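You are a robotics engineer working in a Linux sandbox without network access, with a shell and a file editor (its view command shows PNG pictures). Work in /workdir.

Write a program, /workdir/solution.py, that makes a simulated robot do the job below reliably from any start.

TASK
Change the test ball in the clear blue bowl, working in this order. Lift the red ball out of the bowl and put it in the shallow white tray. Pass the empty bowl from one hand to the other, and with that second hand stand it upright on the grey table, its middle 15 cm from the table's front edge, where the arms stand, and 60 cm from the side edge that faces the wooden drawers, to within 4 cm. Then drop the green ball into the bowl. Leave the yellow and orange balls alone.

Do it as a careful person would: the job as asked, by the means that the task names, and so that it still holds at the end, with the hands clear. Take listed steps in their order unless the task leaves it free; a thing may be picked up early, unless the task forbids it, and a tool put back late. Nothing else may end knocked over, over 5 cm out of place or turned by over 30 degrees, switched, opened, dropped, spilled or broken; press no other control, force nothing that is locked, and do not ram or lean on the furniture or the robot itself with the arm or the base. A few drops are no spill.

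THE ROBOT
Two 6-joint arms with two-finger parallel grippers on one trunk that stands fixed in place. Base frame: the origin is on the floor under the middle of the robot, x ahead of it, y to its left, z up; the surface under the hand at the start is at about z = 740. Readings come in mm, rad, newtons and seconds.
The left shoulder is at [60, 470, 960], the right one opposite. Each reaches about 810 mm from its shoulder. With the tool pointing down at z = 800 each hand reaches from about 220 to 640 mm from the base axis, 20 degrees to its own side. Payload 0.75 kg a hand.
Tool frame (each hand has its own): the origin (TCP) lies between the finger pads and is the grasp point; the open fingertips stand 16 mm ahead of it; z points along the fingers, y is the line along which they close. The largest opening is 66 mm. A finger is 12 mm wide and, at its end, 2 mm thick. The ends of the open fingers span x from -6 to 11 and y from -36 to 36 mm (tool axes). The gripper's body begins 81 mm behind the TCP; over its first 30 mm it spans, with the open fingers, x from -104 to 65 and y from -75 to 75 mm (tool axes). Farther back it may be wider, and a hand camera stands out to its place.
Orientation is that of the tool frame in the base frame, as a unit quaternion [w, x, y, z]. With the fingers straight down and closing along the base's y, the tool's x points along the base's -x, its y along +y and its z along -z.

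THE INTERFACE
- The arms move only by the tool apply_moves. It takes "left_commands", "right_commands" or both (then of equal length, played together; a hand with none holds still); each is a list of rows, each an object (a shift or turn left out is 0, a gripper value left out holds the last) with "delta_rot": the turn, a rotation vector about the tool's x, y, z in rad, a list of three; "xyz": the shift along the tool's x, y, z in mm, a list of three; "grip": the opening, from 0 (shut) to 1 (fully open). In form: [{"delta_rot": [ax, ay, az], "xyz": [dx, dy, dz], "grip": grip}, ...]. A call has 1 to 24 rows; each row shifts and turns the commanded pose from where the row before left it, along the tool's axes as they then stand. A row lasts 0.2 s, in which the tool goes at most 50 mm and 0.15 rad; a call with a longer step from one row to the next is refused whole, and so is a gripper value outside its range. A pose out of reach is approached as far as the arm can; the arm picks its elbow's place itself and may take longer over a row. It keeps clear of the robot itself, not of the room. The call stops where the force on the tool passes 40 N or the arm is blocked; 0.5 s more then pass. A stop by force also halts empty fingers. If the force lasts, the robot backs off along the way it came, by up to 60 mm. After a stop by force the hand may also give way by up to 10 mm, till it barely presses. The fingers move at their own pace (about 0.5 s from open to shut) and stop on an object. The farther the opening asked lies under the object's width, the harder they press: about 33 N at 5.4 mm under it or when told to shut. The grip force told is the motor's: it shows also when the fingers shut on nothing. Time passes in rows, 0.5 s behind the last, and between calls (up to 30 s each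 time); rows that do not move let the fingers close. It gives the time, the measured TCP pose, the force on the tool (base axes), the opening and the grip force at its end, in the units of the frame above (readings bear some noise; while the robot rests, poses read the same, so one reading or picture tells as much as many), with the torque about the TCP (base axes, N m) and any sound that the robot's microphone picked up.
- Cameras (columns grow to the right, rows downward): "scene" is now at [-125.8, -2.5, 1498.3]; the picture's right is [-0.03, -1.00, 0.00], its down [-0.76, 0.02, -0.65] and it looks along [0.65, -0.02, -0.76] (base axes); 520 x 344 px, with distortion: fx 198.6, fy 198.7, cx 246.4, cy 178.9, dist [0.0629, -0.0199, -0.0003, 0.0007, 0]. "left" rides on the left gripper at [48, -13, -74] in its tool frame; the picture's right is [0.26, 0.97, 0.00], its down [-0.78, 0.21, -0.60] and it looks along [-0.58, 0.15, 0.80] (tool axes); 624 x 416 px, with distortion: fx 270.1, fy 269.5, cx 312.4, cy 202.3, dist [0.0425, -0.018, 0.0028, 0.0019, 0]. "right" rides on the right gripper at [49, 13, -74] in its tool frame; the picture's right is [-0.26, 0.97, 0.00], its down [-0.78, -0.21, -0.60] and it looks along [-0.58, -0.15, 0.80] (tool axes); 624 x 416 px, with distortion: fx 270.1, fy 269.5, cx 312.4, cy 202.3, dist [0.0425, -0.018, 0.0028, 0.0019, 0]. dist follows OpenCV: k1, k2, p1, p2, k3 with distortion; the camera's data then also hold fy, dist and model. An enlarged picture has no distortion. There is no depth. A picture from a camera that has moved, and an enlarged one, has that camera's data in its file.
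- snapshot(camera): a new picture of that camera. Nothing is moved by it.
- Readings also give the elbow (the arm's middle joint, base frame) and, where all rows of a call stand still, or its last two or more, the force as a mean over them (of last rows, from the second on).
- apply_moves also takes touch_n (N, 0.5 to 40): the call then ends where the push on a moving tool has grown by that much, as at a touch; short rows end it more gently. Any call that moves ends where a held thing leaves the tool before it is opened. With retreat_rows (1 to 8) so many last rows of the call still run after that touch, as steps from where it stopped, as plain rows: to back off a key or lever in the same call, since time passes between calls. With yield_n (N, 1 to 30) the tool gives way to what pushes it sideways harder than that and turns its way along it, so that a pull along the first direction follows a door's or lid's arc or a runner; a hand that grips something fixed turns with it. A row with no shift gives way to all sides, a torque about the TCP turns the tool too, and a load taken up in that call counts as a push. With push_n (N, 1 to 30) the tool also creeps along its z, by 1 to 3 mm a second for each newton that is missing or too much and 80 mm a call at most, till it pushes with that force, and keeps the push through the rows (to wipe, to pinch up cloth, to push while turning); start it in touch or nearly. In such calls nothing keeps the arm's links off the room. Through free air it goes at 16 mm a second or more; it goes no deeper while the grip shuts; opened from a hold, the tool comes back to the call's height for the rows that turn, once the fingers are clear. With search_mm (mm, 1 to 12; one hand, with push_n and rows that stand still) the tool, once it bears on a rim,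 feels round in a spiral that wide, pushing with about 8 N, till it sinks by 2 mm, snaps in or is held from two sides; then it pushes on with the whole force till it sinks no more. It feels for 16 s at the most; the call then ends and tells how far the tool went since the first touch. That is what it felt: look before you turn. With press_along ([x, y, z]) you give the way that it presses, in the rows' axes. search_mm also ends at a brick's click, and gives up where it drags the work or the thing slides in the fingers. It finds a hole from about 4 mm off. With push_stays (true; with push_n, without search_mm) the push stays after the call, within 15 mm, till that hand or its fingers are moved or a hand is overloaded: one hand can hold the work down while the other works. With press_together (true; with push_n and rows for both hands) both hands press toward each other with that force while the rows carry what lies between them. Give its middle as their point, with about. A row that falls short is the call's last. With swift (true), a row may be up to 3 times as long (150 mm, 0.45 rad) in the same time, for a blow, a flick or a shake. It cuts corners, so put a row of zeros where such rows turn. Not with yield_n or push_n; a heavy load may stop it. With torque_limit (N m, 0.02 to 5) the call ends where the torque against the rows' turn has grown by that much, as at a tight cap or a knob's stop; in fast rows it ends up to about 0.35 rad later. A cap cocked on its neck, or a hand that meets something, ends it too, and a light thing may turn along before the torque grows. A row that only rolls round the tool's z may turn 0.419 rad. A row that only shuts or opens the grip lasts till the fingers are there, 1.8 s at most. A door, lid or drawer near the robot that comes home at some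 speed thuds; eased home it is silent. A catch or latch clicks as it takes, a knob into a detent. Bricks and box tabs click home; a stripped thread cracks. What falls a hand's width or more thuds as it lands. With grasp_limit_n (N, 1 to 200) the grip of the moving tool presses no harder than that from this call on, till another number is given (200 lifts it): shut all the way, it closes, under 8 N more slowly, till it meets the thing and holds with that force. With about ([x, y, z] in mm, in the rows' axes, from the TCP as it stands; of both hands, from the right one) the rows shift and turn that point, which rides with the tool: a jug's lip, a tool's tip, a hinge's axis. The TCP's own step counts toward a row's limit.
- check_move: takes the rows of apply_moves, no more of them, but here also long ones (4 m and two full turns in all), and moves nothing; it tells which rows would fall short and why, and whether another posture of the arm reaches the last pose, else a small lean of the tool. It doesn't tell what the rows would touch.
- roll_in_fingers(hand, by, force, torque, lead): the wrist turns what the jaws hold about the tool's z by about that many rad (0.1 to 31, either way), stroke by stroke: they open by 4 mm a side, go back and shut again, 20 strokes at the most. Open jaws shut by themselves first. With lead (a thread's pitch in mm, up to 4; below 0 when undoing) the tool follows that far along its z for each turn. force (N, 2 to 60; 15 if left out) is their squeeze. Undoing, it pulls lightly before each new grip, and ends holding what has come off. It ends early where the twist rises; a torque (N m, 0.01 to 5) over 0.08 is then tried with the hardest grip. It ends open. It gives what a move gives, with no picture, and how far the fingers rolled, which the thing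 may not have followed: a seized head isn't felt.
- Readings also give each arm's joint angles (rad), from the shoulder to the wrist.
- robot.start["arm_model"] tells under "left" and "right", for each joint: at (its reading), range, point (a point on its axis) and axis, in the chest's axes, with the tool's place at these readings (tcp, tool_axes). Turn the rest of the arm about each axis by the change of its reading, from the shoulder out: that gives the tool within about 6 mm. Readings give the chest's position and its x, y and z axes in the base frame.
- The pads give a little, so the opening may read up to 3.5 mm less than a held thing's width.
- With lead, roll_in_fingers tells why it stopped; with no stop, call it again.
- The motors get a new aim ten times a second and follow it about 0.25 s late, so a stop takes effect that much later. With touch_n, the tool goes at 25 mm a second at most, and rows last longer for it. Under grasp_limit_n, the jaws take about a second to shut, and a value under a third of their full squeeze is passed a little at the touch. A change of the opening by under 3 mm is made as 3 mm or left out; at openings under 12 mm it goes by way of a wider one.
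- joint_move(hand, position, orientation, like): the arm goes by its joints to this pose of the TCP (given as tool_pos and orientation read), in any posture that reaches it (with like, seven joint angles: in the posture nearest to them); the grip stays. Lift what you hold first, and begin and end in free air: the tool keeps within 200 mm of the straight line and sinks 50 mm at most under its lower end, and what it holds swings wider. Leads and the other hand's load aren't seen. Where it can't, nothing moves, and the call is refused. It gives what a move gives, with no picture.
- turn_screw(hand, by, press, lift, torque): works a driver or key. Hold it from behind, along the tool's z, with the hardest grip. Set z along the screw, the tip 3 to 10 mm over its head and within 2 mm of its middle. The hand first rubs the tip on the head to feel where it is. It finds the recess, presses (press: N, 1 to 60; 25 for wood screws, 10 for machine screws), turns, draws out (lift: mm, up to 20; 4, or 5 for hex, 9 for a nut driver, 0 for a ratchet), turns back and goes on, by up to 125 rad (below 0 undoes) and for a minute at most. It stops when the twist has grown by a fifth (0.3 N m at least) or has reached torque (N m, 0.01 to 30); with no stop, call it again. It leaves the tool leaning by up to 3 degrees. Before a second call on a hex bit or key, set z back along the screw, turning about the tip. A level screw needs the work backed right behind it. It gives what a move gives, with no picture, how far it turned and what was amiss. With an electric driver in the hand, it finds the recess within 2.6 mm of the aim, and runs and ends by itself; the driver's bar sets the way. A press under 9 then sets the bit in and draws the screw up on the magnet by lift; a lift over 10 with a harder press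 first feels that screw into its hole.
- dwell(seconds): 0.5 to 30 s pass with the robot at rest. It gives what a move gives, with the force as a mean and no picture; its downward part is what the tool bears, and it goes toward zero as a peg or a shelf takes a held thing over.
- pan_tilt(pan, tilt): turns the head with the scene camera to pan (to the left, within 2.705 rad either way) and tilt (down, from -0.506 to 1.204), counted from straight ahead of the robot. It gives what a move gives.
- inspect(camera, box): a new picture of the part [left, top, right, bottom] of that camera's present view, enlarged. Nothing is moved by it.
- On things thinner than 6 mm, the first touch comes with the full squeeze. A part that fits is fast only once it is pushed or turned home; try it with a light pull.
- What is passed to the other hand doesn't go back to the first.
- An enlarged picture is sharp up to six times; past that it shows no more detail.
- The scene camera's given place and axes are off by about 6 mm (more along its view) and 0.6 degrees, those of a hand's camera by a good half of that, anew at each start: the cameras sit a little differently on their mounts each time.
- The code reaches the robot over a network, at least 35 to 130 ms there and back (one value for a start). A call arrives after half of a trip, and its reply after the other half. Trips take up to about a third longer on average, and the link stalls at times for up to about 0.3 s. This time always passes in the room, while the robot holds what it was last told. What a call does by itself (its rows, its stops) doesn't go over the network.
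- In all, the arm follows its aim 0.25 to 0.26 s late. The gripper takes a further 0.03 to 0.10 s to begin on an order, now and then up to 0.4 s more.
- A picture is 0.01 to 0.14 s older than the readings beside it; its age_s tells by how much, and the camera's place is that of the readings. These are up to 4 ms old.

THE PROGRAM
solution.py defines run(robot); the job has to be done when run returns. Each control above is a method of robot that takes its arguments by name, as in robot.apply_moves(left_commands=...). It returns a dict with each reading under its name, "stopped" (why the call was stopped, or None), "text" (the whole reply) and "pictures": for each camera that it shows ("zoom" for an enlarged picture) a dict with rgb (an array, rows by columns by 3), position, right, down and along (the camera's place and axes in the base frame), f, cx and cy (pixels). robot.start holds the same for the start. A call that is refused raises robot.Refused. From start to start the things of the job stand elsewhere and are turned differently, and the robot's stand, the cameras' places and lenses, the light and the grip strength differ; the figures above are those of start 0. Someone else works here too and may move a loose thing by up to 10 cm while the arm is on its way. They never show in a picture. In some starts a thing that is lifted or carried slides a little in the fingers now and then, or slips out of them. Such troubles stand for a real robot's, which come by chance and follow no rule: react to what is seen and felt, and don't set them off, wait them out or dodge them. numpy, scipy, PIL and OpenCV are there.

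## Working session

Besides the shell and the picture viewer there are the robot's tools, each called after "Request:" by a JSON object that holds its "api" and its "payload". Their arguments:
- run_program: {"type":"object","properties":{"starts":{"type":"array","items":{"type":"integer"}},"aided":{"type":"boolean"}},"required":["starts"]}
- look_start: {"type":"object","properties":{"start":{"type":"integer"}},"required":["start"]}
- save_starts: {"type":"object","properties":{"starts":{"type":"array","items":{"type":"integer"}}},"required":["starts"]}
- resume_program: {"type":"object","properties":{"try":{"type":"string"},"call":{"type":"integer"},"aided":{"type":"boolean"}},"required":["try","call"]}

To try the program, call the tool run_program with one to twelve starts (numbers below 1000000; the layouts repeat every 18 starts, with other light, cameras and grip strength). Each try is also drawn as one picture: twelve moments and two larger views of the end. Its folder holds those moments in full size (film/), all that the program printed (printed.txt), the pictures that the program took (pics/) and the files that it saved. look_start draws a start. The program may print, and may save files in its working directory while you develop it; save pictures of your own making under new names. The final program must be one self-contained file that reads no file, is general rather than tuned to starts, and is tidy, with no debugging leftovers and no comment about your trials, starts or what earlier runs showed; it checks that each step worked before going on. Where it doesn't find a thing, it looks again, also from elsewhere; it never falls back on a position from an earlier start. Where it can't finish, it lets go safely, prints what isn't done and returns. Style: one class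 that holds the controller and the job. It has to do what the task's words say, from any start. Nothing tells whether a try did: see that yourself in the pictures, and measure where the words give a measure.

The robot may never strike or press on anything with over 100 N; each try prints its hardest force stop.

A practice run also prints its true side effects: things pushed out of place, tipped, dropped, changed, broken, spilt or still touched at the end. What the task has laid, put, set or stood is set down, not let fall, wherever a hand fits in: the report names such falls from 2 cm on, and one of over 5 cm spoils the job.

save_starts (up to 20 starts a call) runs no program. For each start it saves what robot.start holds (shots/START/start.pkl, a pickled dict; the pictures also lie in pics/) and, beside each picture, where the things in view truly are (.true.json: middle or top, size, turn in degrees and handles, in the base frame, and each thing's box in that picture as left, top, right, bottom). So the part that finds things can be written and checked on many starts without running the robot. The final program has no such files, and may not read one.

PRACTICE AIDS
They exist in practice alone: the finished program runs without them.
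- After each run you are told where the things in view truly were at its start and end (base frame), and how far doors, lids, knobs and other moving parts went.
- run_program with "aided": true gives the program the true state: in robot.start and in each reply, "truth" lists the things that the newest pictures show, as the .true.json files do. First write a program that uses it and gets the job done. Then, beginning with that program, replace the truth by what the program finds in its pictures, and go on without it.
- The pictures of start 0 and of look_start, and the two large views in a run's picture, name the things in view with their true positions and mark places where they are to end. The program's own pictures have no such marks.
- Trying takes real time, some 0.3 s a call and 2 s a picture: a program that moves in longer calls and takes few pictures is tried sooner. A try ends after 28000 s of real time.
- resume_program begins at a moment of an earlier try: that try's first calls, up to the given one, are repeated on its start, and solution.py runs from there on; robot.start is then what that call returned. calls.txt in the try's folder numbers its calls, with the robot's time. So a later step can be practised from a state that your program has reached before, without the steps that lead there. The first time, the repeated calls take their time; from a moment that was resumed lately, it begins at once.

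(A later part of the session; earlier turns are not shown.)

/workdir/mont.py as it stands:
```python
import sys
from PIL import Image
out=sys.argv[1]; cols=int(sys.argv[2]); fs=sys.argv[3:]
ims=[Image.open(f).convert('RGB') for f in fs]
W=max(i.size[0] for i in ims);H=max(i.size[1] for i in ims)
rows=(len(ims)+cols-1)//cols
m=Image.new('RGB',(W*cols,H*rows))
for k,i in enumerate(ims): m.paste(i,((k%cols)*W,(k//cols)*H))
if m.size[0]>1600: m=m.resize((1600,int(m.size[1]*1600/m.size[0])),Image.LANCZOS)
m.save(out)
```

Request:
{"api": "run_program", "payload": {"starts": [100,101,102,103,104,105,106,107,108,109,110,111]}}

```text
start 100: the program ran to its end; ended at 154 s after 119 calls; force stops 0; side effects: none; picture: runs/018_start100/film.png
truly, at the start (base frame, mm): ball middle [410.0, -208.0, 757.0], turned -90.0 degrees; ball tray middle [410.0, -368.0, 752.0], turned -90.0 degrees; bowl middle [410.0, -208.0, 778.0], turned -90.0 degrees; table front strip top [370.0, 168.0, 740.0], turned -90.0 degrees; ball middle [369.0, -36.0, 753.0], turned 128.0 degrees; ball middle [428.0, -408.0, 757.0], turned -90.0 degrees; ball middle [392.0, -408.0, 757.0], turned -90.0 degrees
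truly, at the end (base frame, mm): ball middle [410.0, -352.0, 757.0], turned 150.0 degrees; ball tray middle [410.0, -368.0, 752.0], turned -90.0 degrees; bowl middle [379.0, 159.0, 778.0], turned -105.0 degrees; table front strip top [370.0, 168.0, 740.0], turned -90.0 degrees; ball middle [379.0, 157.0, 757.0], turned 143.0 degrees; ball middle [392.0, -408.0, 757.0], turned -90.0 degrees; ball middle [428.0, -408.0, 757.0], turned -90.0 degrees
Done; the bowl stands 3 mm from its mark.

start 101: the program ran to its end; ended at 157 s after 119 calls; force stops 0; side effects: none; picture: runs/018_start101/film.png
truly, at the start (base frame, mm): ball middle [410.0, 144.0, 757.0], turned -90.0 degrees; ball tray middle [410.0, -16.0, 752.0], turned -90.0 degrees; bowl middle [410.0, 144.0, 778.0], turned -90.0 degrees; table front strip top [370.0, 168.0, 740.0], turned -90.0 degrees; ball middle [393.0, 287.0, 753.0], turned 20.0 degrees; ball middle [392.0, -56.0, 757.0], turned -90.0 degrees; ball middle [428.0, -56.0, 757.0], turned -90.0 degrees
truly, at the end (base frame, mm): ball middle [405.0, 14.0, 757.0], turned 28.0 degrees; ball tray middle [409.0, -14.0, 752.0], turned -90.0 degrees; bowl middle [381.0, 167.0, 778.0], turned -93.0 degrees; table front strip top [370.0, 168.0, 740.0], turned -90.0 degrees; ball middle [384.0, 169.0, 757.0], turned 49.0 degrees; ball middle [392.0, -55.0, 757.0], turned -89.0 degrees; ball middle [428.0, -54.0, 757.0], turned -90.0 degrees
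Done; the bowl stands 3 mm from its mark.

start 102: the program ran to its end; ended at 149 s after 124 calls; force stops 0; side effects: none; picture: runs/018_start102/film.png
truly, at the start (base frame, mm): ball middle [460.0, 109.0, 757.0], turned -90.0 degrees; ball tray middle [460.0, -51.0, 752.0], turned -90.0 degrees; bowl middle [460.0, 109.0, 778.0], turned -90.0 degrees; table front strip top [420.0, 168.0, 740.0], turned -90.0 degrees; ball middle [447.0, 291.0, 753.0], turned -52.0 degrees; ball middle [442.0, -91.0, 757.0], turned -90.0 degrees; ball middle [478.0, -91.0, 757.0], turned -90.0 degrees
truly, at the end (base frame, mm): ball middle [451.0, -18.0, 757.0], turned -134.0 degrees; ball tray middle [458.0, -48.0, 752.0], turned -89.0 degrees; bowl middle [433.0, 158.0, 778.0], turned -98.0 degrees; table front strip top [420.0, 168.0, 740.0], turned -90.0 degrees; ball middle [435.0, 162.0, 757.0], turned -82.0 degrees; ball middle [440.0, -88.0, 757.0], turned -89.0 degrees; ball middle [476.0, -88.0, 757.0], turned -89.0 degrees
Done; the bowl stands 3 mm from its mark.

start 103: the program ran to its end; ended at 168 s after 130 calls; force stops 0; side effects: none; picture: runs/018_start103/film.png
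truly, at the start (base frame, mm): ball middle [460.0, -111.0, 757.0], turned -90.0 degrees; ball tray middle [460.0, -271.0, 752.0], turned -90.0 degrees; bowl middle [460.0, -111.0, 778.0], turned -90.0 degrees; table front strip top [420.0, 118.0, 740.0], turned -90.0 degrees; ball middle [533.0, 107.0, 753.0], turned -21.0 degrees; ball middle [442.0, -311.0, 757.0], turned -90.0 degrees; ball middle [478.0, -311.0, 757.0], turned -90.0 degrees
truly, at the end (base frame, mm): ball middle [452.0, -243.0, 757.0], turned -28.0 degrees; ball tray middle [459.0, -271.0, 752.0], turned -90.0 degrees; bowl middle [430.0, 104.0, 778.0], turned -103.0 degrees; table front strip top [420.0, 118.0, 740.0], turned -90.0 degrees; ball middle [429.0, 104.0, 757.0], turned -112.0 degrees; ball middle [442.0, -311.0, 757.0], turned -90.0 degrees; ball middle [478.0, -311.0, 757.0], turned -90.0 degrees
Done; the bowl stands 8 mm from its mark.

start 104: the program ran to its end; ended at 158 s after 122 calls; force stops 0; side effects: none; picture: runs/018_start104/film.png
truly, at the start (base frame, mm): ball middle [460.0, -195.0, 757.0], turned -90.0 degrees; ball tray middle [460.0, -355.0, 752.0], turned -90.0 degrees; bowl middle [460.0, -195.0, 778.0], turned -90.0 degrees; table front strip top [420.0, 168.0, 740.0], turned -90.0 degrees; ball middle [492.0, 0.0, 753.0], turned -17.0 degrees; ball middle [442.0, -395.0, 757.0], turned -90.0 degrees; ball middle [478.0, -395.0, 757.0], turned -90.0 degrees
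truly, at the end (base frame, mm): ball middle [459.0, -338.0, 757.0], turned 151.0 degrees; ball tray middle [460.0, -355.0, 752.0], turned -90.0 degrees; bowl middle [430.0, 158.0, 778.0], turned -99.0 degrees; table front strip top [420.0, 168.0, 740.0], turned -90.0 degrees; ball middle [427.0, 155.0, 757.0], turned -15.0 degrees; ball middle [442.0, -395.0, 757.0], turned -90.0 degrees; ball middle [478.0, -395.0, 757.0], turned -90.0 degrees
Done; the bowl stands 6 mm from its mark.

start 105: the program ran to its end; ended at 153 s after 122 calls; force stops 0; side effects: none; picture: runs/018_start105/film.png
truly, at the start (base frame, mm): ball middle [410.0, -60.0, 757.0], turned -90.0 degrees; ball tray middle [410.0, -220.0, 752.0], turned -90.0 degrees; bowl middle [410.0, -60.0, 778.0], turned -90.0 degrees; table front strip top [370.0, 168.0, 740.0], turned -90.0 degrees; ball middle [479.0, 111.0, 753.0], turned -73.0 degrees; ball middle [392.0, -260.0, 757.0], turned -90.0 degrees; ball middle [428.0, -260.0, 757.0], turned -90.0 degrees
truly, at the end (base frame, mm): ball middle [408.0, -198.0, 757.0], turned 136.0 degrees; ball tray middle [410.0, -220.0, 752.0], turned -90.0 degrees; bowl middle [385.0, 158.0, 778.0], turned -95.0 degrees; table front strip top [370.0, 168.0, 740.0], turned -90.0 degrees; ball middle [387.0, 158.0, 757.0], turned -102.0 degrees; ball middle [392.0, -260.0, 757.0], turned -90.0 degrees; ball middle [428.0, -260.0, 757.0], turned -90.0 degrees
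Done; the bowl stands 0 mm from its mark.

start 106: the program ran to its end; ended at 165 s after 126 calls; force stops 0; side effects: none; picture: runs/018_start106/film.png
truly, at the start (base frame, mm): ball middle [460.0, -144.0, 757.0], turned -90.0 degrees; ball tray middle [460.0, -304.0, 752.0], turned -90.0 degrees; bowl middle [460.0, -144.0, 778.0], turned -90.0 degrees; table front strip top [420.0, 118.0, 740.0], turned -90.0 degrees; ball middle [485.0, -24.0, 753.0], turned 170.0 degrees; ball middle [442.0, -344.0, 757.0], turned -90.0 degrees; ball middle [478.0, -344.0, 757.0], turned -90.0 degrees
truly, at the end (base frame, mm): ball middle [453.0, -276.0, 757.0], turned 152.0 degrees; ball tray middle [460.0, -304.0, 752.0], turned -90.0 degrees; bowl middle [439.0, 106.0, 778.0], turned -97.0 degrees; table front strip top [420.0, 118.0, 740.0], turned -90.0 degrees; ball middle [439.0, 106.0, 757.0], turned 166.0 degrees; ball middle [442.0, -344.0, 757.0], turned -90.0 degrees; ball middle [478.0, -344.0, 757.0], turned -90.0 degrees
Done; the bowl stands 1 mm from its mark.

start 107: the program ran to its end; ended at 259 s after 188 calls; force stops 0; side effects: none; picture: runs/018_start107/film.png
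truly, at the start (base frame, mm): ball middle [360.0, -60.0, 757.0], turned -90.0 degrees; ball tray middle [360.0, -220.0, 752.0], turned -90.0 degrees; bowl middle [360.0, -60.0, 778.0], turned -90.0 degrees; table front strip top [320.0, 168.0, 740.0], turned -90.0 degrees; ball middle [435.0, 124.0, 753.0], turned -22.0 degrees; ball middle [378.0, -260.0, 757.0], turned -90.0 degrees; ball middle [342.0, -260.0, 757.0], turned -90.0 degrees
truly, at the end (base frame, mm): ball middle [361.0, -212.0, 757.0], turned 133.0 degrees; ball tray middle [360.0, -220.0, 752.0], turned -90.0 degrees; bowl middle [336.0, 159.0, 778.0], turned -94.0 degrees; table front strip top [320.0, 168.0, 740.0], turned -90.0 degrees; ball middle [338.0, 161.0, 757.0], turned -34.0 degrees; ball middle [378.0, -260.0, 757.0], turned -90.0 degrees; ball middle [342.0, -260.0, 757.0], turned -90.0 degrees
Setback: the bowl isn't where it was seen
Done; the bowl stands 4 mm from its mark.

start 108: the program ran to its end; ended at 149 s after 119 calls; force stops 0; side effects: none; picture: runs/018_start108/film.png
truly, at the start (base frame, mm): ball middle [410.0, 7.0, 757.0], turned -90.0 degrees; ball tray middle [410.0, -153.0, 752.0], turned -90.0 degrees; bowl middle [410.0, 7.0, 778.0], turned -90.0 degrees; table front strip top [370.0, 118.0, 740.0], turned -90.0 degrees; ball middle [463.0, 238.0, 753.0], turned -52.0 degrees; ball middle [392.0, -193.0, 757.0], turned -90.0 degrees; ball middle [428.0, -193.0, 757.0], turned -90.0 degrees
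truly, at the end (base frame, mm): ball middle [404.0, -127.0, 757.0], turned -149.0 degrees; ball tray middle [410.0, -153.0, 752.0], turned -90.0 degrees; bowl middle [374.0, 114.0, 778.0], turned -115.0 degrees; table front strip top [370.0, 118.0, 740.0], turned -90.0 degrees; ball middle [373.0, 114.0, 757.0], turned -67.0 degrees; ball middle [392.0, -193.0, 757.0], turned -90.0 degrees; ball middle [428.0, -193.0, 757.0], turned -90.0 degrees
Done; the bowl stands 4 mm from its mark.

start 109: the program ran to its end; ended at 151 s after 117 calls; force stops 0; side effects: none; picture: runs/018_start109/film.png
truly, at the start (base frame, mm): ball middle [410.0, -148.0, 757.0], turned -90.0 degrees; ball tray middle [410.0, -308.0, 752.0], turned -90.0 degrees; bowl middle [410.0, -148.0, 778.0], turned -90.0 degrees; table front strip top [370.0, 118.0, 740.0], turned -90.0 degrees; ball middle [422.0, 15.0, 753.0], turned -9.0 degrees; ball middle [392.0, -348.0, 757.0], turned -90.0 degrees; ball middle [428.0, -348.0, 757.0], turned -90.0 degrees
truly, at the end (base frame, mm): ball middle [402.0, -283.0, 757.0], turned 152.0 degrees; ball tray middle [410.0, -308.0, 752.0], turned -90.0 degrees; bowl middle [382.0, 113.0, 778.0], turned -102.0 degrees; table front strip top [370.0, 118.0, 740.0], turned -90.0 degrees; ball middle [380.0, 113.0, 757.0], turned 6.0 degrees; ball middle [392.0, -348.0, 757.0], turned -90.0 degrees; ball middle [428.0, -348.0, 757.0], turned -90.0 degrees
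Done; the bowl stands 4 mm from its mark.

start 110: the program ran to its end; ended at 250 s after 189 calls; force stops 0; side effects: none; picture: runs/018_start110/film.png
truly, at the start (base frame, mm): ball middle [360.0, -57.0, 757.0], turned -90.0 degrees; ball tray middle [360.0, -217.0, 752.0], turned -90.0 degrees; bowl middle [360.0, -57.0, 778.0], turned -90.0 degrees; table front strip top [320.0, 218.0, 740.0], turned -90.0 degrees; ball middle [426.0, 124.0, 753.0], turned 87.0 degrees; ball middle [342.0, -257.0, 757.0], turned -90.0 degrees; ball middle [378.0, -257.0, 757.0], turned -90.0 degrees
truly, at the end (base frame, mm): ball middle [363.0, -198.0, 757.0], turned 150.0 degrees; ball tray middle [360.0, -217.0, 752.0], turned -90.0 degrees; bowl middle [333.0, 215.0, 778.0], turned -98.0 degrees; table front strip top [320.0, 218.0, 740.0], turned -90.0 degrees; ball middle [338.0, 218.0, 757.0], turned 42.0 degrees; ball middle [378.0, -257.0, 757.0], turned -90.0 degrees; ball middle [342.0, -257.0, 757.0], turned -90.0 degrees
Setback: the bowl isn't where it was seen
Done; the bowl stands 6 mm from its mark.

start 111: the program ran to its end; ended at 163 s after 122 calls; force stops 0; side effects: none; picture: runs/018_start111/film.png
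truly, at the start (base frame, mm): ball middle [460.0, -92.0, 757.0], turned -90.0 degrees; ball tray middle [460.0, -252.0, 752.0], turned -90.0 degrees; bowl middle [460.0, -92.0, 778.0], turned -90.0 degrees; table front strip top [420.0, 218.0, 740.0], turned -90.0 degrees; ball middle [433.0, 36.0, 753.0], turned 167.0 degrees; ball middle [442.0, -292.0, 757.0], turned -90.0 degrees; ball middle [478.0, -292.0, 757.0], turned -90.0 degrees
truly, at the end (base frame, mm): ball middle [452.0, -228.0, 757.0], turned 152.0 degrees; ball tray middle [460.0, -252.0, 752.0], turned -90.0 degrees; bowl middle [427.0, 211.0, 778.0], turned -96.0 degrees; table front strip top [420.0, 218.0, 740.0], turned -90.0 degrees; ball middle [427.0, 212.0, 757.0], turned -178.0 degrees; ball middle [442.0, -292.0, 757.0], turned -90.0 degrees; ball middle [478.0, -292.0, 757.0], turned -90.0 degrees
Done; the bowl stands 10 mm from its mark.
```

View /workdir/runs/018_start107/film.png

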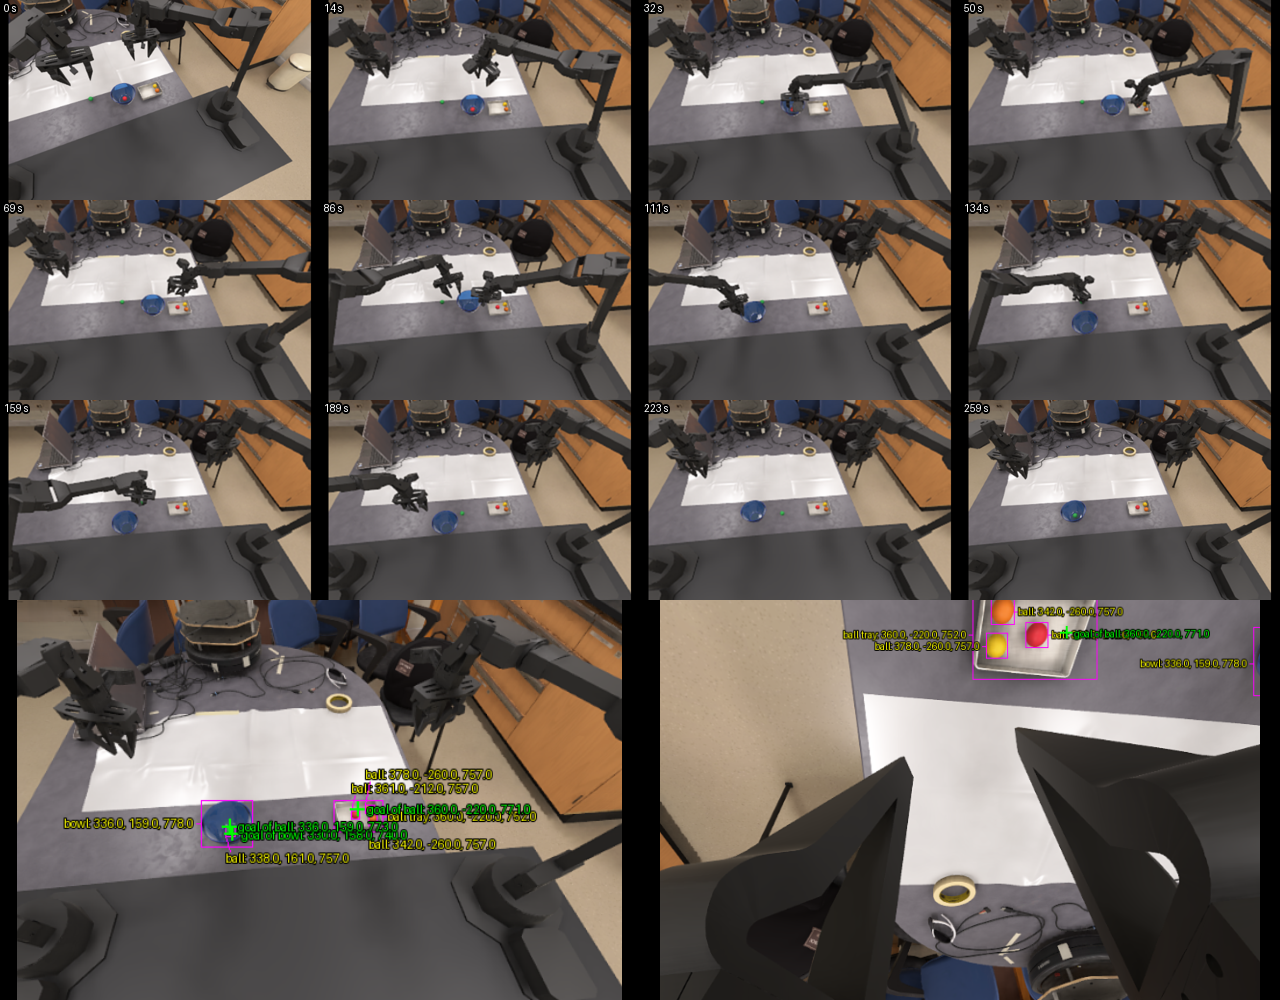

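```bash
cd /workdir; ls runs/018_start107 runs/018_start107/pics | tr '\n' ' '; echo; sed -n 100,135p runs/018_start107/calls.txt | cut -c1-140
```

```text
runs/018_start107: calls.txt film film.png pics printed.txt solution.py  runs/018_start107/pics: 000_left.json 000_left.png 000_right.json 000_right.png 000_scene.json 000_scene.png 005_scene.json 005_scene.png 006_zoom.json 006_zoom.png 007_zoom.json 007_zoom.png 008_zoom.json 008_zoom.png 009_zoom.json 009_zoom.png 010_zoom.json 010_zoom.png 014_right.json 014_right.png 016_zoom.json 016_zoom.png 021_right.json 021_right.png 023_right.json 023_right.png 025_right.json 025_right.png 028_right.json 028_right.png 030_right.json 030_right.png 038_right.json 038_right.png 040_right.json 040_right.png 041_right.json 041_right.png 054_zoom.json 054_zoom.png 055_zoom.json 055_zoom.png 056_zoom.json 056_zoom.png 060_right.json 060_right.png 062_right.json 062_right.png 064_right.json 064_right.png 068_zoom.json 068_zoom.png 070_zoom.json 070_zoom.png 074_left.json 074_left.png 077_left.json 077_left.png 079_left.json 079_left.png 088_zoom.json 088_zoom.png 090_zoom.json 090_zoom.png 106_zoom.json 106_zoom.png 107_zoom.json 107_zoom.png 108_zoom.json 108_zoom.png 112_left.json 112_left.png 114_left.json 114_left.png 116_left.json 116_left.png 118_left.json 118_left.png 126_left.json 126_left.png 133_zoom.json 133_zoom.png 134_zoom.json 134_zoom.png 135_zoom.json 135_zoom.png 139_left.json 139_left.png 156_zoom.json 156_zoom.png 157_zoom.json 157_zoom.png 158_zoom.json 158_zoom.png 162_left.json 162_left.png 164_left.json 164_left.png 166_left.json 166_left.png 169_zoom.json 169_zoom.png 172_zoom.json 172_zoom.png 174_zoom.json 174_zoom.png 188_zoom.json 188_zoom.png 189_zoom.json 189_zoom.png 190_zoom.json 190_zoom.png 194_left.json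 194_left.png 196_left.json 196_left.png 198_left.json 198_left.png 200_left.json 200_left.png 208_left.json 208_left.png 210_left.json 210_left.png 211_left.json 211_left.png 218_zoom.json 218_zoom.png 219_zoom.json 219_zoom.png 220_zoom.json 220_zoom.png 
100 135.2 s apply_moves
101 136.3 s apply_moves
102 138.7 s apply_moves
103 141.2 s apply_moves
104 141.3 s snapshot
105 143.1 s apply_moves
106 144.1 s apply_moves
107 145.1 s apply_moves
108 146.4 s apply_moves
109 150.0 s apply_moves
110 150.1 s inspect
111 151.9 s inspect
112 153.4 s inspect
113 159.2 s apply_moves
114 161.1 s apply_moves
115 161.2 s snapshot
116 163.0 s apply_moves
117 164.1 s apply_moves
118 165.1 s apply_moves
119 166.1 s apply_moves
120 167.2 s apply_moves
121 168.2 s apply_moves
122 169.2 s apply_moves
123 170.2 s apply_moves
124 172.1 s apply_moves
125 173.1 s apply_moves
126 174.2 s apply_moves
127 175.2 s apply_moves
128 177.4 s apply_moves
129 181.1 s apply_moves
130 181.2 s inspect
131 183.1 s inspect
132 184.4 s inspect
133 186.2 s apply_moves
134 188.7 s apply_moves
135 188.8 s snapshot
```

Request:
{"api": "run_program", "payload": {"starts": [112,113,114,115,116,117,2001,2002,2003,2004,2005,2006]}}

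```text
start 112: the program ran to its end; ended at 182 s after 143 calls; force stops 0; side effects: none; picture: runs/019_start112/film.png
truly, at the start (base frame, mm): ball middle [460.0, -1.0, 757.0], turned -90.0 degrees; ball tray middle [460.0, -161.0, 752.0], turned -90.0 degrees; bowl middle [460.0, -1.0, 778.0], turned -90.0 degrees; table front strip top [420.0, 118.0, 740.0], turned -90.0 degrees; ball middle [520.0, 109.0, 753.0], turned -90.0 degrees; ball middle [442.0, -201.0, 757.0], turned -90.0 degrees; ball middle [478.0, -201.0, 757.0], turned -90.0 degrees
truly, at the end (base frame, mm): ball middle [462.0, -142.0, 757.0], turned -119.0 degrees; ball tray middle [460.0, -161.0, 752.0], turned -90.0 degrees; bowl middle [417.0, 111.0, 778.0], turned -101.0 degrees; table front strip top [420.0, 118.0, 740.0], turned -90.0 degrees; ball middle [418.0, 110.0, 757.0], turned 44.0 degrees; ball middle [442.0, -201.0, 757.0], turned -90.0 degrees; ball middle [478.0, -201.0, 757.0], turned -90.0 degrees
Setback: the green ball isn't where it was seen
Done; the bowl stands 13 mm from its mark.

start 113: the program ran to its end; ended at 155 s after 117 calls; force stops 0; side effects: none; picture: runs/019_start113/film.png
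truly, at the start (base frame, mm): ball middle [410.0, -106.0, 757.0], turned -90.0 degrees; ball tray middle [410.0, -266.0, 752.0], turned -90.0 degrees; bowl middle [410.0, -106.0, 778.0], turned -90.0 degrees; table front strip top [370.0, 168.0, 740.0], turned -90.0 degrees; ball middle [342.0, 0.0, 753.0], turned -147.0 degrees; ball middle [392.0, -306.0, 757.0], turned -90.0 degrees; ball middle [428.0, -306.0, 757.0], turned -90.0 degrees
truly, at the end (base frame, mm): ball middle [399.0, -240.0, 757.0], turned 47.0 degrees; ball tray middle [410.0, -266.0, 752.0], turned -90.0 degrees; bowl middle [377.0, 160.0, 778.0], turned -96.0 degrees; table front strip top [370.0, 168.0, 740.0], turned -90.0 degrees; ball middle [381.0, 165.0, 757.0], turned -132.0 degrees; ball middle [392.0, -306.0, 757.0], turned -90.0 degrees; ball middle [428.0, -306.0, 757.0], turned -90.0 degrees
Done; the bowl stands 5 mm from its mark.

start 114: the program ran to its end; ended at 152 s after 118 calls; force stops 0; side effects: none; picture: runs/019_start114/film.png
truly, at the start (base frame, mm): ball middle [360.0, -143.0, 757.0], turned -90.0 degrees; ball tray middle [360.0, -303.0, 752.0], turned -90.0 degrees; bowl middle [360.0, -143.0, 778.0], turned -90.0 degrees; table front strip top [320.0, 168.0, 740.0], turned -90.0 degrees; ball middle [428.0, 8.0, 753.0], turned 24.0 degrees; ball middle [342.0, -343.0, 757.0], turned -90.0 degrees; ball middle [378.0, -343.0, 757.0], turned -90.0 degrees
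truly, at the end (base frame, mm): ball middle [357.0, -282.0, 757.0], turned 166.0 degrees; ball tray middle [360.0, -303.0, 752.0], turned -90.0 degrees; bowl middle [334.0, 158.0, 778.0], turned -103.0 degrees; table front strip top [320.0, 168.0, 740.0], turned -90.0 degrees; ball middle [337.0, 157.0, 757.0], turned 39.0 degrees; ball middle [378.0, -343.0, 757.0], turned -90.0 degrees; ball middle [342.0, -343.0, 757.0], turned -90.0 degrees
Done; the bowl stands 1 mm from its mark.

start 115: the program ran to its end; ended at 157 s after 121 calls; force stops 0; side effects: none; picture: runs/019_start115/film.png
truly, at the start (base frame, mm): ball middle [460.0, 90.0, 757.0], turned -90.0 degrees; ball tray middle [460.0, -70.0, 752.0], turned -90.0 degrees; bowl middle [460.0, 90.0, 778.0], turned -90.0 degrees; table front strip top [420.0, 218.0, 740.0], turned -90.0 degrees; ball middle [520.0, 200.0, 753.0], turned -90.0 degrees; ball middle [442.0, -110.0, 757.0], turned -90.0 degrees; ball middle [478.0, -110.0, 757.0], turned -90.0 degrees
truly, at the end (base frame, mm): ball middle [459.0, -44.0, 757.0], turned 29.0 degrees; ball tray middle [458.0, -67.0, 752.0], turned -90.0 degrees; bowl middle [425.0, 212.0, 778.0], turned -94.0 degrees; table front strip top [420.0, 218.0, 740.0], turned -90.0 degrees; ball middle [424.0, 212.0, 757.0], turned -134.0 degrees; ball middle [440.0, -107.0, 757.0], turned -90.0 degrees; ball middle [476.0, -107.0, 757.0], turned -90.0 degrees
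Done; the bowl stands 7 mm from its mark.

start 116: the program ran to its end; ended at 157 s after 129 calls; force stops 0; side effects: none; picture: runs/019_start116/film.png
truly, at the start (base frame, mm): ball middle [410.0, 16.0, 757.0], turned -90.0 degrees; ball tray middle [410.0, -144.0, 752.0], turned -90.0 degrees; bowl middle [410.0, 16.0, 778.0], turned -90.0 degrees; table front strip top [370.0, 118.0, 740.0], turned -90.0 degrees; ball middle [486.0, 224.0, 753.0], turned -120.0 degrees; ball middle [392.0, -184.0, 757.0], turned -90.0 degrees; ball middle [428.0, -184.0, 757.0], turned -90.0 degrees
truly, at the end (base frame, mm): ball middle [404.0, -123.0, 757.0], turned -139.0 degrees; ball tray middle [410.0, -144.0, 752.0], turned -90.0 degrees; bowl middle [386.0, 108.0, 778.0], turned -82.0 degrees; table front strip top [370.0, 118.0, 740.0], turned -90.0 degrees; ball middle [388.0, 109.0, 757.0], turned -135.0 degrees; ball middle [392.0, -184.0, 757.0], turned -90.0 degrees; ball middle [428.0, -184.0, 757.0], turned -90.0 degrees
Done; the bowl stands 1 mm from its mark.

start 117: the program ran to its end; ended at 159 s after 122 calls; force stops 0; side effects: none; picture: runs/019_start117/film.png
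truly, at the start (base frame, mm): ball middle [460.0, 76.0, 757.0], turned -90.0 degrees; ball tray middle [460.0, -84.0, 752.0], turned -90.0 degrees; bowl middle [460.0, 76.0, 778.0], turned -90.0 degrees; table front strip top [420.0, 118.0, 740.0], turned -90.0 degrees; ball middle [461.0, 256.0, 753.0], turned -141.0 degrees; ball middle [442.0, -124.0, 757.0], turned -90.0 degrees; ball middle [478.0, -124.0, 757.0], turned -90.0 degrees
truly, at the end (base frame, mm): ball middle [456.0, -62.0, 757.0], turned -136.0 degrees; ball tray middle [460.0, -84.0, 752.0], turned -90.0 degrees; bowl middle [428.0, 114.0, 778.0], turned -96.0 degrees; table front strip top [420.0, 118.0, 740.0], turned -90.0 degrees; ball middle [428.0, 113.0, 757.0], turned -156.0 degrees; ball middle [442.0, -124.0, 757.0], turned -90.0 degrees; ball middle [478.0, -124.0, 757.0], turned -90.0 degrees
Done; the bowl stands 4 mm from its mark.

start 2001: the program ran to its end; ended at 158 s after 122 calls; force stops 0; side effects: none; picture: runs/019_start2001/film.png
truly, at the start (base frame, mm): ball middle [460.0, -92.0, 757.0], turned -90.0 degrees; ball tray middle [460.0, -252.0, 752.0], turned -90.0 degrees; bowl middle [460.0, -92.0, 778.0], turned -90.0 degrees; table front strip top [420.0, 218.0, 740.0], turned -90.0 degrees; ball middle [433.0, 36.0, 753.0], turned 167.0 degrees; ball middle [442.0, -292.0, 757.0], turned -90.0 degrees; ball middle [478.0, -292.0, 757.0], turned -90.0 degrees
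truly, at the end (base frame, mm): ball middle [451.0, -226.0, 757.0], turned -134.0 degrees; ball tray middle [460.0, -252.0, 752.0], turned -90.0 degrees; bowl middle [430.0, 209.0, 778.0], turned -97.0 degrees; table front strip top [420.0, 218.0, 740.0], turned -90.0 degrees; ball middle [432.0, 208.0, 757.0], turned -178.0 degrees; ball middle [442.0, -292.0, 757.0], turned -90.0 degrees; ball middle [478.0, -292.0, 757.0], turned -90.0 degrees
Done; the bowl stands 6 mm from its mark.

start 2002: the program ran to its end; ended at 160 s after 125 calls; force stops 0; side effects: none; picture: runs/019_start2002/film.png
truly, at the start (base frame, mm): ball middle [460.0, -1.0, 757.0], turned -90.0 degrees; ball tray middle [460.0, -161.0, 752.0], turned -90.0 degrees; bowl middle [460.0, -1.0, 778.0], turned -90.0 degrees; table front strip top [420.0, 118.0, 740.0], turned -90.0 degrees; ball middle [520.0, 109.0, 753.0], turned -90.0 degrees; ball middle [442.0, -201.0, 757.0], turned -90.0 degrees; ball middle [478.0, -201.0, 757.0], turned -90.0 degrees
truly, at the end (base frame, mm): ball middle [453.0, -142.0, 757.0], turned -134.0 degrees; ball tray middle [460.0, -161.0, 752.0], turned -90.0 degrees; bowl middle [423.0, 103.0, 778.0], turned -101.0 degrees; table front strip top [420.0, 118.0, 740.0], turned -90.0 degrees; ball middle [422.0, 103.0, 757.0], turned -179.0 degrees; ball middle [442.0, -201.0, 757.0], turned -90.0 degrees; ball middle [478.0, -201.0, 757.0], turned -90.0 degrees
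Done; the bowl stands 9 mm from its mark.

start 2003: the program ran to its end; ended at 149 s after 121 calls; force stops 0; side effects: none; picture: runs/019_start2003/film.png
truly, at the start (base frame, mm): ball middle [410.0, -106.0, 757.0], turned -90.0 degrees; ball tray middle [410.0, -266.0, 752.0], turned -90.0 degrees; bowl middle [410.0, -106.0, 778.0], turned -90.0 degrees; table front strip top [370.0, 168.0, 740.0], turned -90.0 degrees; ball middle [342.0, 0.0, 753.0], turned -147.0 degrees; ball middle [392.0, -306.0, 757.0], turned -90.0 degrees; ball middle [428.0, -306.0, 757.0], turned -90.0 degrees
truly, at the end (base frame, mm): ball middle [406.0, -245.0, 757.0], turned 166.0 degrees; ball tray middle [410.0, -266.0, 752.0], turned -90.0 degrees; bowl middle [381.0, 159.0, 778.0], turned -95.0 degrees; table front strip top [370.0, 168.0, 740.0], turned -90.0 degrees; ball middle [382.0, 162.0, 757.0], turned -133.0 degrees; ball middle [392.0, -306.0, 757.0], turned -90.0 degrees; ball middle [428.0, -306.0, 757.0], turned -90.0 degrees
Done; the bowl stands 5 mm from its mark.

start 2004: the program ran to its end; ended at 149 s after 116 calls; force stops 0; side effects: none; picture: runs/019_start2004/film.png
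truly, at the start (base frame, mm): ball middle [360.0, -143.0, 757.0], turned -90.0 degrees; ball tray middle [360.0, -303.0, 752.0], turned -90.0 degrees; bowl middle [360.0, -143.0, 778.0], turned -90.0 degrees; table front strip top [320.0, 168.0, 740.0], turned -90.0 degrees; ball middle [428.0, 8.0, 753.0], turned 24.0 degrees; ball middle [342.0, -343.0, 757.0], turned -90.0 degrees; ball middle [378.0, -343.0, 757.0], turned -90.0 degrees
truly, at the end (base frame, mm): ball middle [356.0, -281.0, 757.0], turned 151.0 degrees; ball tray middle [360.0, -303.0, 752.0], turned -90.0 degrees; bowl middle [329.0, 157.0, 778.0], turned -100.0 degrees; table front strip top [320.0, 168.0, 740.0], turned -90.0 degrees; ball middle [332.0, 159.0, 757.0], turned 24.0 degrees; ball middle [378.0, -343.0, 757.0], turned -90.0 degrees; ball middle [342.0, -343.0, 757.0], turned -90.0 degrees
Done; the bowl stands 3 mm from its mark.

start 2005: the program ran to its end; ended at 187 s after 138 calls; force stops 0; side effects: none; picture: runs/019_start2005/film.png
truly, at the start (base frame, mm): ball middle [460.0, 90.0, 757.0], turned -90.0 degrees; ball tray middle [460.0, -70.0, 752.0], turned -90.0 degrees; bowl middle [460.0, 90.0, 778.0], turned -90.0 degrees; table front strip top [420.0, 218.0, 740.0], turned -90.0 degrees; ball middle [520.0, 200.0, 753.0], turned -90.0 degrees; ball middle [442.0, -110.0, 757.0], turned -90.0 degrees; ball middle [478.0, -110.0, 757.0], turned -90.0 degrees
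truly, at the end (base frame, mm): ball middle [454.0, -47.0, 757.0], turned 14.0 degrees; ball tray middle [460.0, -70.0, 752.0], turned -90.0 degrees; bowl middle [428.0, 212.0, 778.0], turned -94.0 degrees; table front strip top [420.0, 218.0, 740.0], turned -90.0 degrees; ball middle [428.0, 212.0, 757.0], turned -132.0 degrees; ball middle [442.0, -110.0, 757.0], turned -90.0 degrees; ball middle [478.0, -110.0, 757.0], turned -90.0 degrees
Setback: the left hand was stopped: out of reach
Done; the bowl stands 4 mm from its mark.

start 2006: the program ran to its end; ended at 152 s after 123 calls; force stops 0; side effects: none; picture: runs/019_start2006/film.png
truly, at the start (base frame, mm): ball middle [410.0, 16.0, 757.0], turned -90.0 degrees; ball tray middle [410.0, -144.0, 752.0], turned -90.0 degrees; bowl middle [410.0, 16.0, 778.0], turned -90.0 degrees; table front strip top [370.0, 118.0, 740.0], turned -90.0 degrees; ball middle [486.0, 224.0, 753.0], turned -120.0 degrees; ball middle [392.0, -184.0, 757.0], turned -90.0 degrees; ball middle [428.0, -184.0, 757.0], turned -90.0 degrees
truly, at the end (base frame, mm): ball middle [412.0, -128.0, 757.0], turned -60.0 degrees; ball tray middle [410.0, -144.0, 752.0], turned -90.0 degrees; bowl middle [384.0, 114.0, 778.0], turned -99.0 degrees; table front strip top [370.0, 118.0, 740.0], turned -90.0 degrees; ball middle [386.0, 116.0, 757.0], turned -135.0 degrees; ball middle [392.0, -184.0, 757.0], turned -90.0 degrees; ball middle [428.0, -184.0, 757.0], turned -90.0 degrees
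Done; the bowl stands 2 mm from its mark.
```

View /workdir/runs/019_start112/film.png

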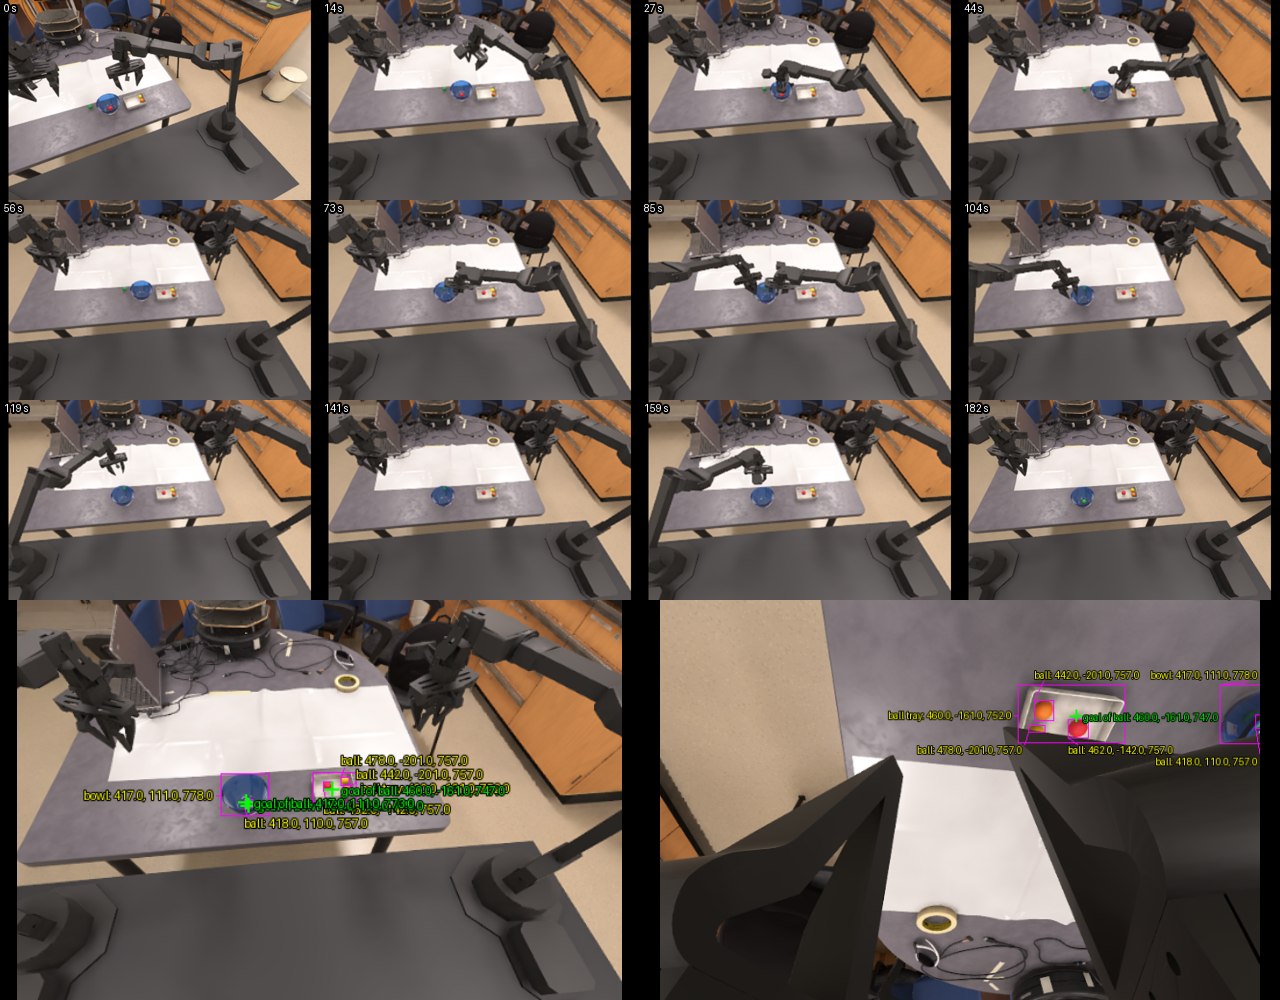

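View /workdir/runs/019_start2005/film.png

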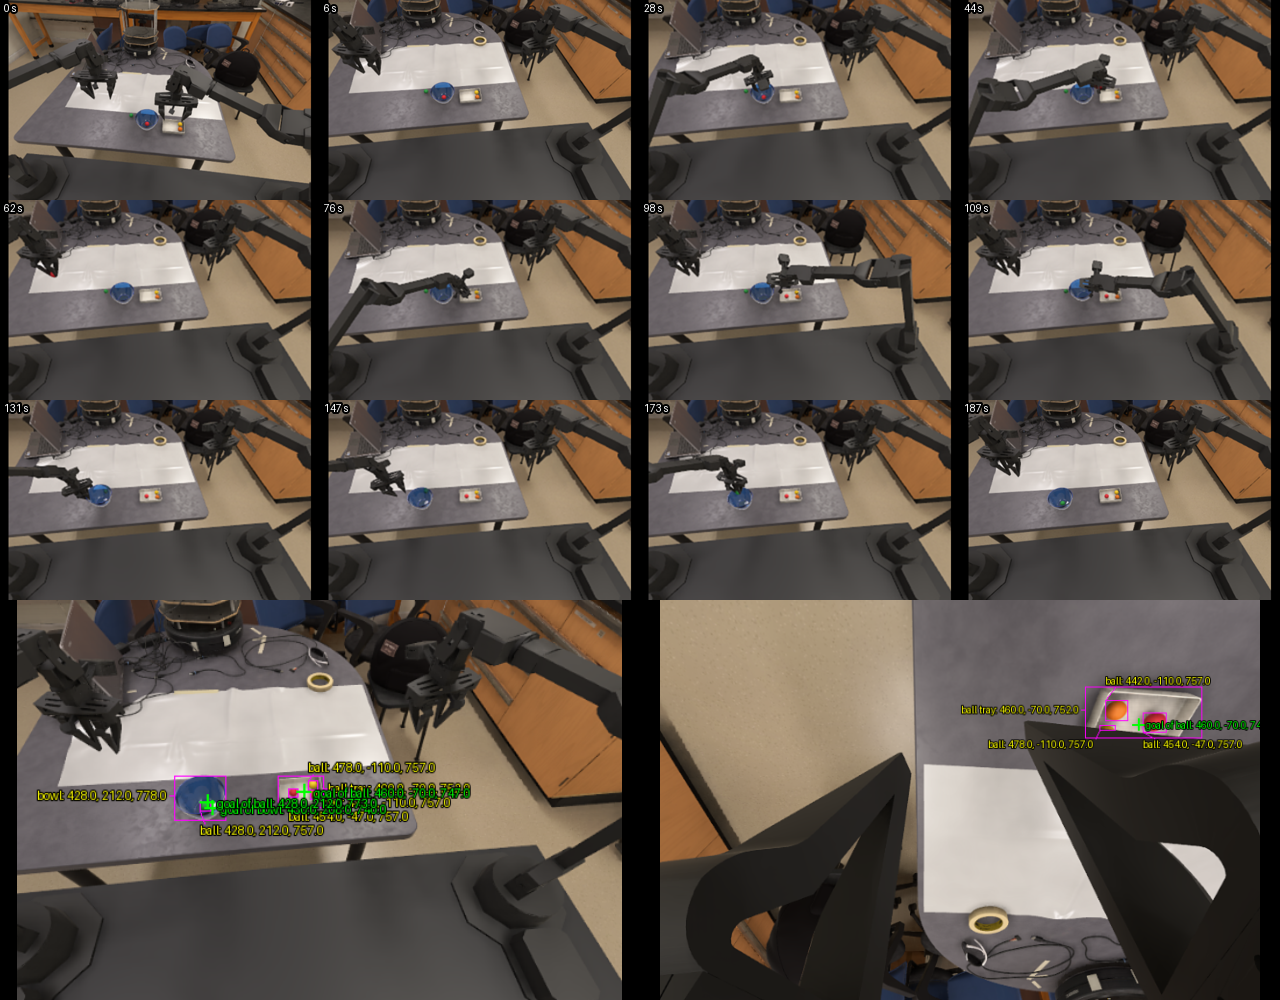

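```bash
cd /workdir && for s in 112 2005; do ls runs/019_start$s/pics | grep png | tr '\n' ' '; echo; grep -v "apply_moves$" runs/019_start$s/calls.txt | tr '\n' ';' | cut -c1-2500; echo; done
```

```text
000_left.png 000_right.png 000_scene.png 005_scene.png 006_zoom.png 007_zoom.png 008_zoom.png 009_zoom.png 010_zoom.png 014_right.png 016_zoom.png 020_right.png 023_right.png 025_right.png 027_right.png 036_right.png 038_right.png 039_right.png 053_zoom.png 054_zoom.png 055_zoom.png 059_right.png 061_right.png 063_right.png 067_zoom.png 069_zoom.png 072_zoom.png 075_left.png 078_left.png 080_left.png 089_zoom.png 091_zoom.png 108_zoom.png 109_zoom.png 110_zoom.png 111_zoom.png 115_left.png 117_left.png 119_left.png 121_left.png 131_zoom.png 132_zoom.png 133_zoom.png 137_left.png 140_left.png 142_left.png 144_left.png 152_left.png 154_left.png 155_left.png 167_zoom.png 168_zoom.png 169_zoom.png 
3 6.0 s pan_tilt;4 6.1 s snapshot;5 6.1 s inspect;6 7.5 s inspect;7 8.9 s inspect;8 9.1 s inspect;9 9.3 s inspect;12 14.4 s snapshot;14 18.4 s inspect;17 24.6 s snapshot;19 26.6 s snapshot;21 28.2 s snapshot;23 29.6 s snapshot;30 38.7 s snapshot;32 40.9 s snapshot;33 41.0 s snapshot;44 55.9 s inspect;45 57.3 s inspect;46 58.3 s inspect;49 62.4 s snapshot;51 64.5 s snapshot;53 66.2 s snapshot;56 69.5 s inspect;58 71.7 s inspect;60 73.2 s inspect;63 76.8 s snapshot;65 79.1 s snapshot;67 81.0 s snapshot;74 91.8 s inspect;76 93.1 s inspect;90 110.1 s inspect;91 111.4 s inspect;92 112.4 s inspect;93 113.5 s inspect;96 118.9 s snapshot;98 121.5 s snapshot;100 123.2 s snapshot;102 124.6 s snapshot;110 136.2 s inspect;111 137.6 s inspect;112 139.0 s inspect;115 146.8 s snapshot;117 149.2 s snapshot;119 150.9 s snapshot;121 152.3 s snapshot;128 163.9 s snapshot;130 165.4 s snapshot;131 165.6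 s snapshot;141 179.5 s inspect;142 180.6 s inspect;143 181.7 s inspect;

000_left.png 000_right.png 000_scene.png 005_scene.png 006_zoom.png 007_zoom.png 008_zoom.png 009_zoom.png 010_zoom.png 014_left.png 016_zoom.png 020_left.png 023_left.png 025_left.png 027_left.png 037_left.png 039_left.png 040_left.png 051_zoom.png 052_zoom.png 053_zoom.png 056_left.png 058_left.png 059_left.png 074_zoom.png 075_zoom.png 076_zoom.png 080_right.png 082_right.png 084_right.png 088_zoom.png 090_zoom.png 094_left.png 096_left.png 099_left.png 108_zoom.png 111_zoom.png 113_zoom.png 129_zoom.png 130_zoom.png 131_zoom.png 135_left.png 137_left.png 139_left.png 141_left.png 149_left.png 151_left.png 152_left.png 161_zoom.png 162_zoom.png 163_zoom.png 
3 6.1 s pan_tilt;4 6.2 s snapshot;5 6.3 s inspect;6 7.8 s inspect;7 9.0 s inspect;8 9.3 s inspect;9 9.6 s inspect;12 14.7 s snapshot;14 18.6 s inspect;17 26.1 s snapshot;19 28.4 s snapshot;21 30.2 s snapshot;23 31.9 s snapshot;31 45.9 s snapshot;33 48.5 s snapshot;34 48.6 s snapshot;42 62.8 s inspect;43 63.9 s inspect;44 64.9 s inspect;46 70.4 s snapshot;48 73.2 s snapshot;49 73.3 s snapshot;61 90.6 s inspect;62 92.1 s inspect;63 93.3 s inspect;66 98.2 s snapshot;68 100.4 s snapshot;70 102.2 s snapshot;73 105.7 s inspect;75 107.6 s inspect;78 111.5 s snapshot;80 114.0 s snapshot;82 116.0 s snapshot;90 128.2 s inspect;92 130.7 s inspect;94 132.0 s inspect;108 149.0 s inspect;109 150.1 s inspect;110 151.2 s inspect;113 156.3 s snapshot;115 158.7 s snapshot;117 160.4 s snapshot;119 162.1 s snapshot;126 171.5 s snapshot;128 173.1 s snapshot;129 173.3 s snapshot;136 184.5 s inspect;137 185.5 s inspect;138 186.5 s inspect;
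```

```bash
cd /workdir && P=runs/019_start112/pics; python3 mont.py /tmp/m.png 3 $P/115_left.png $P/117_left.png $P/119_left.png $P/121_left.png $P/137_left.png $P/144_left.png
```

```text
(no output)
```

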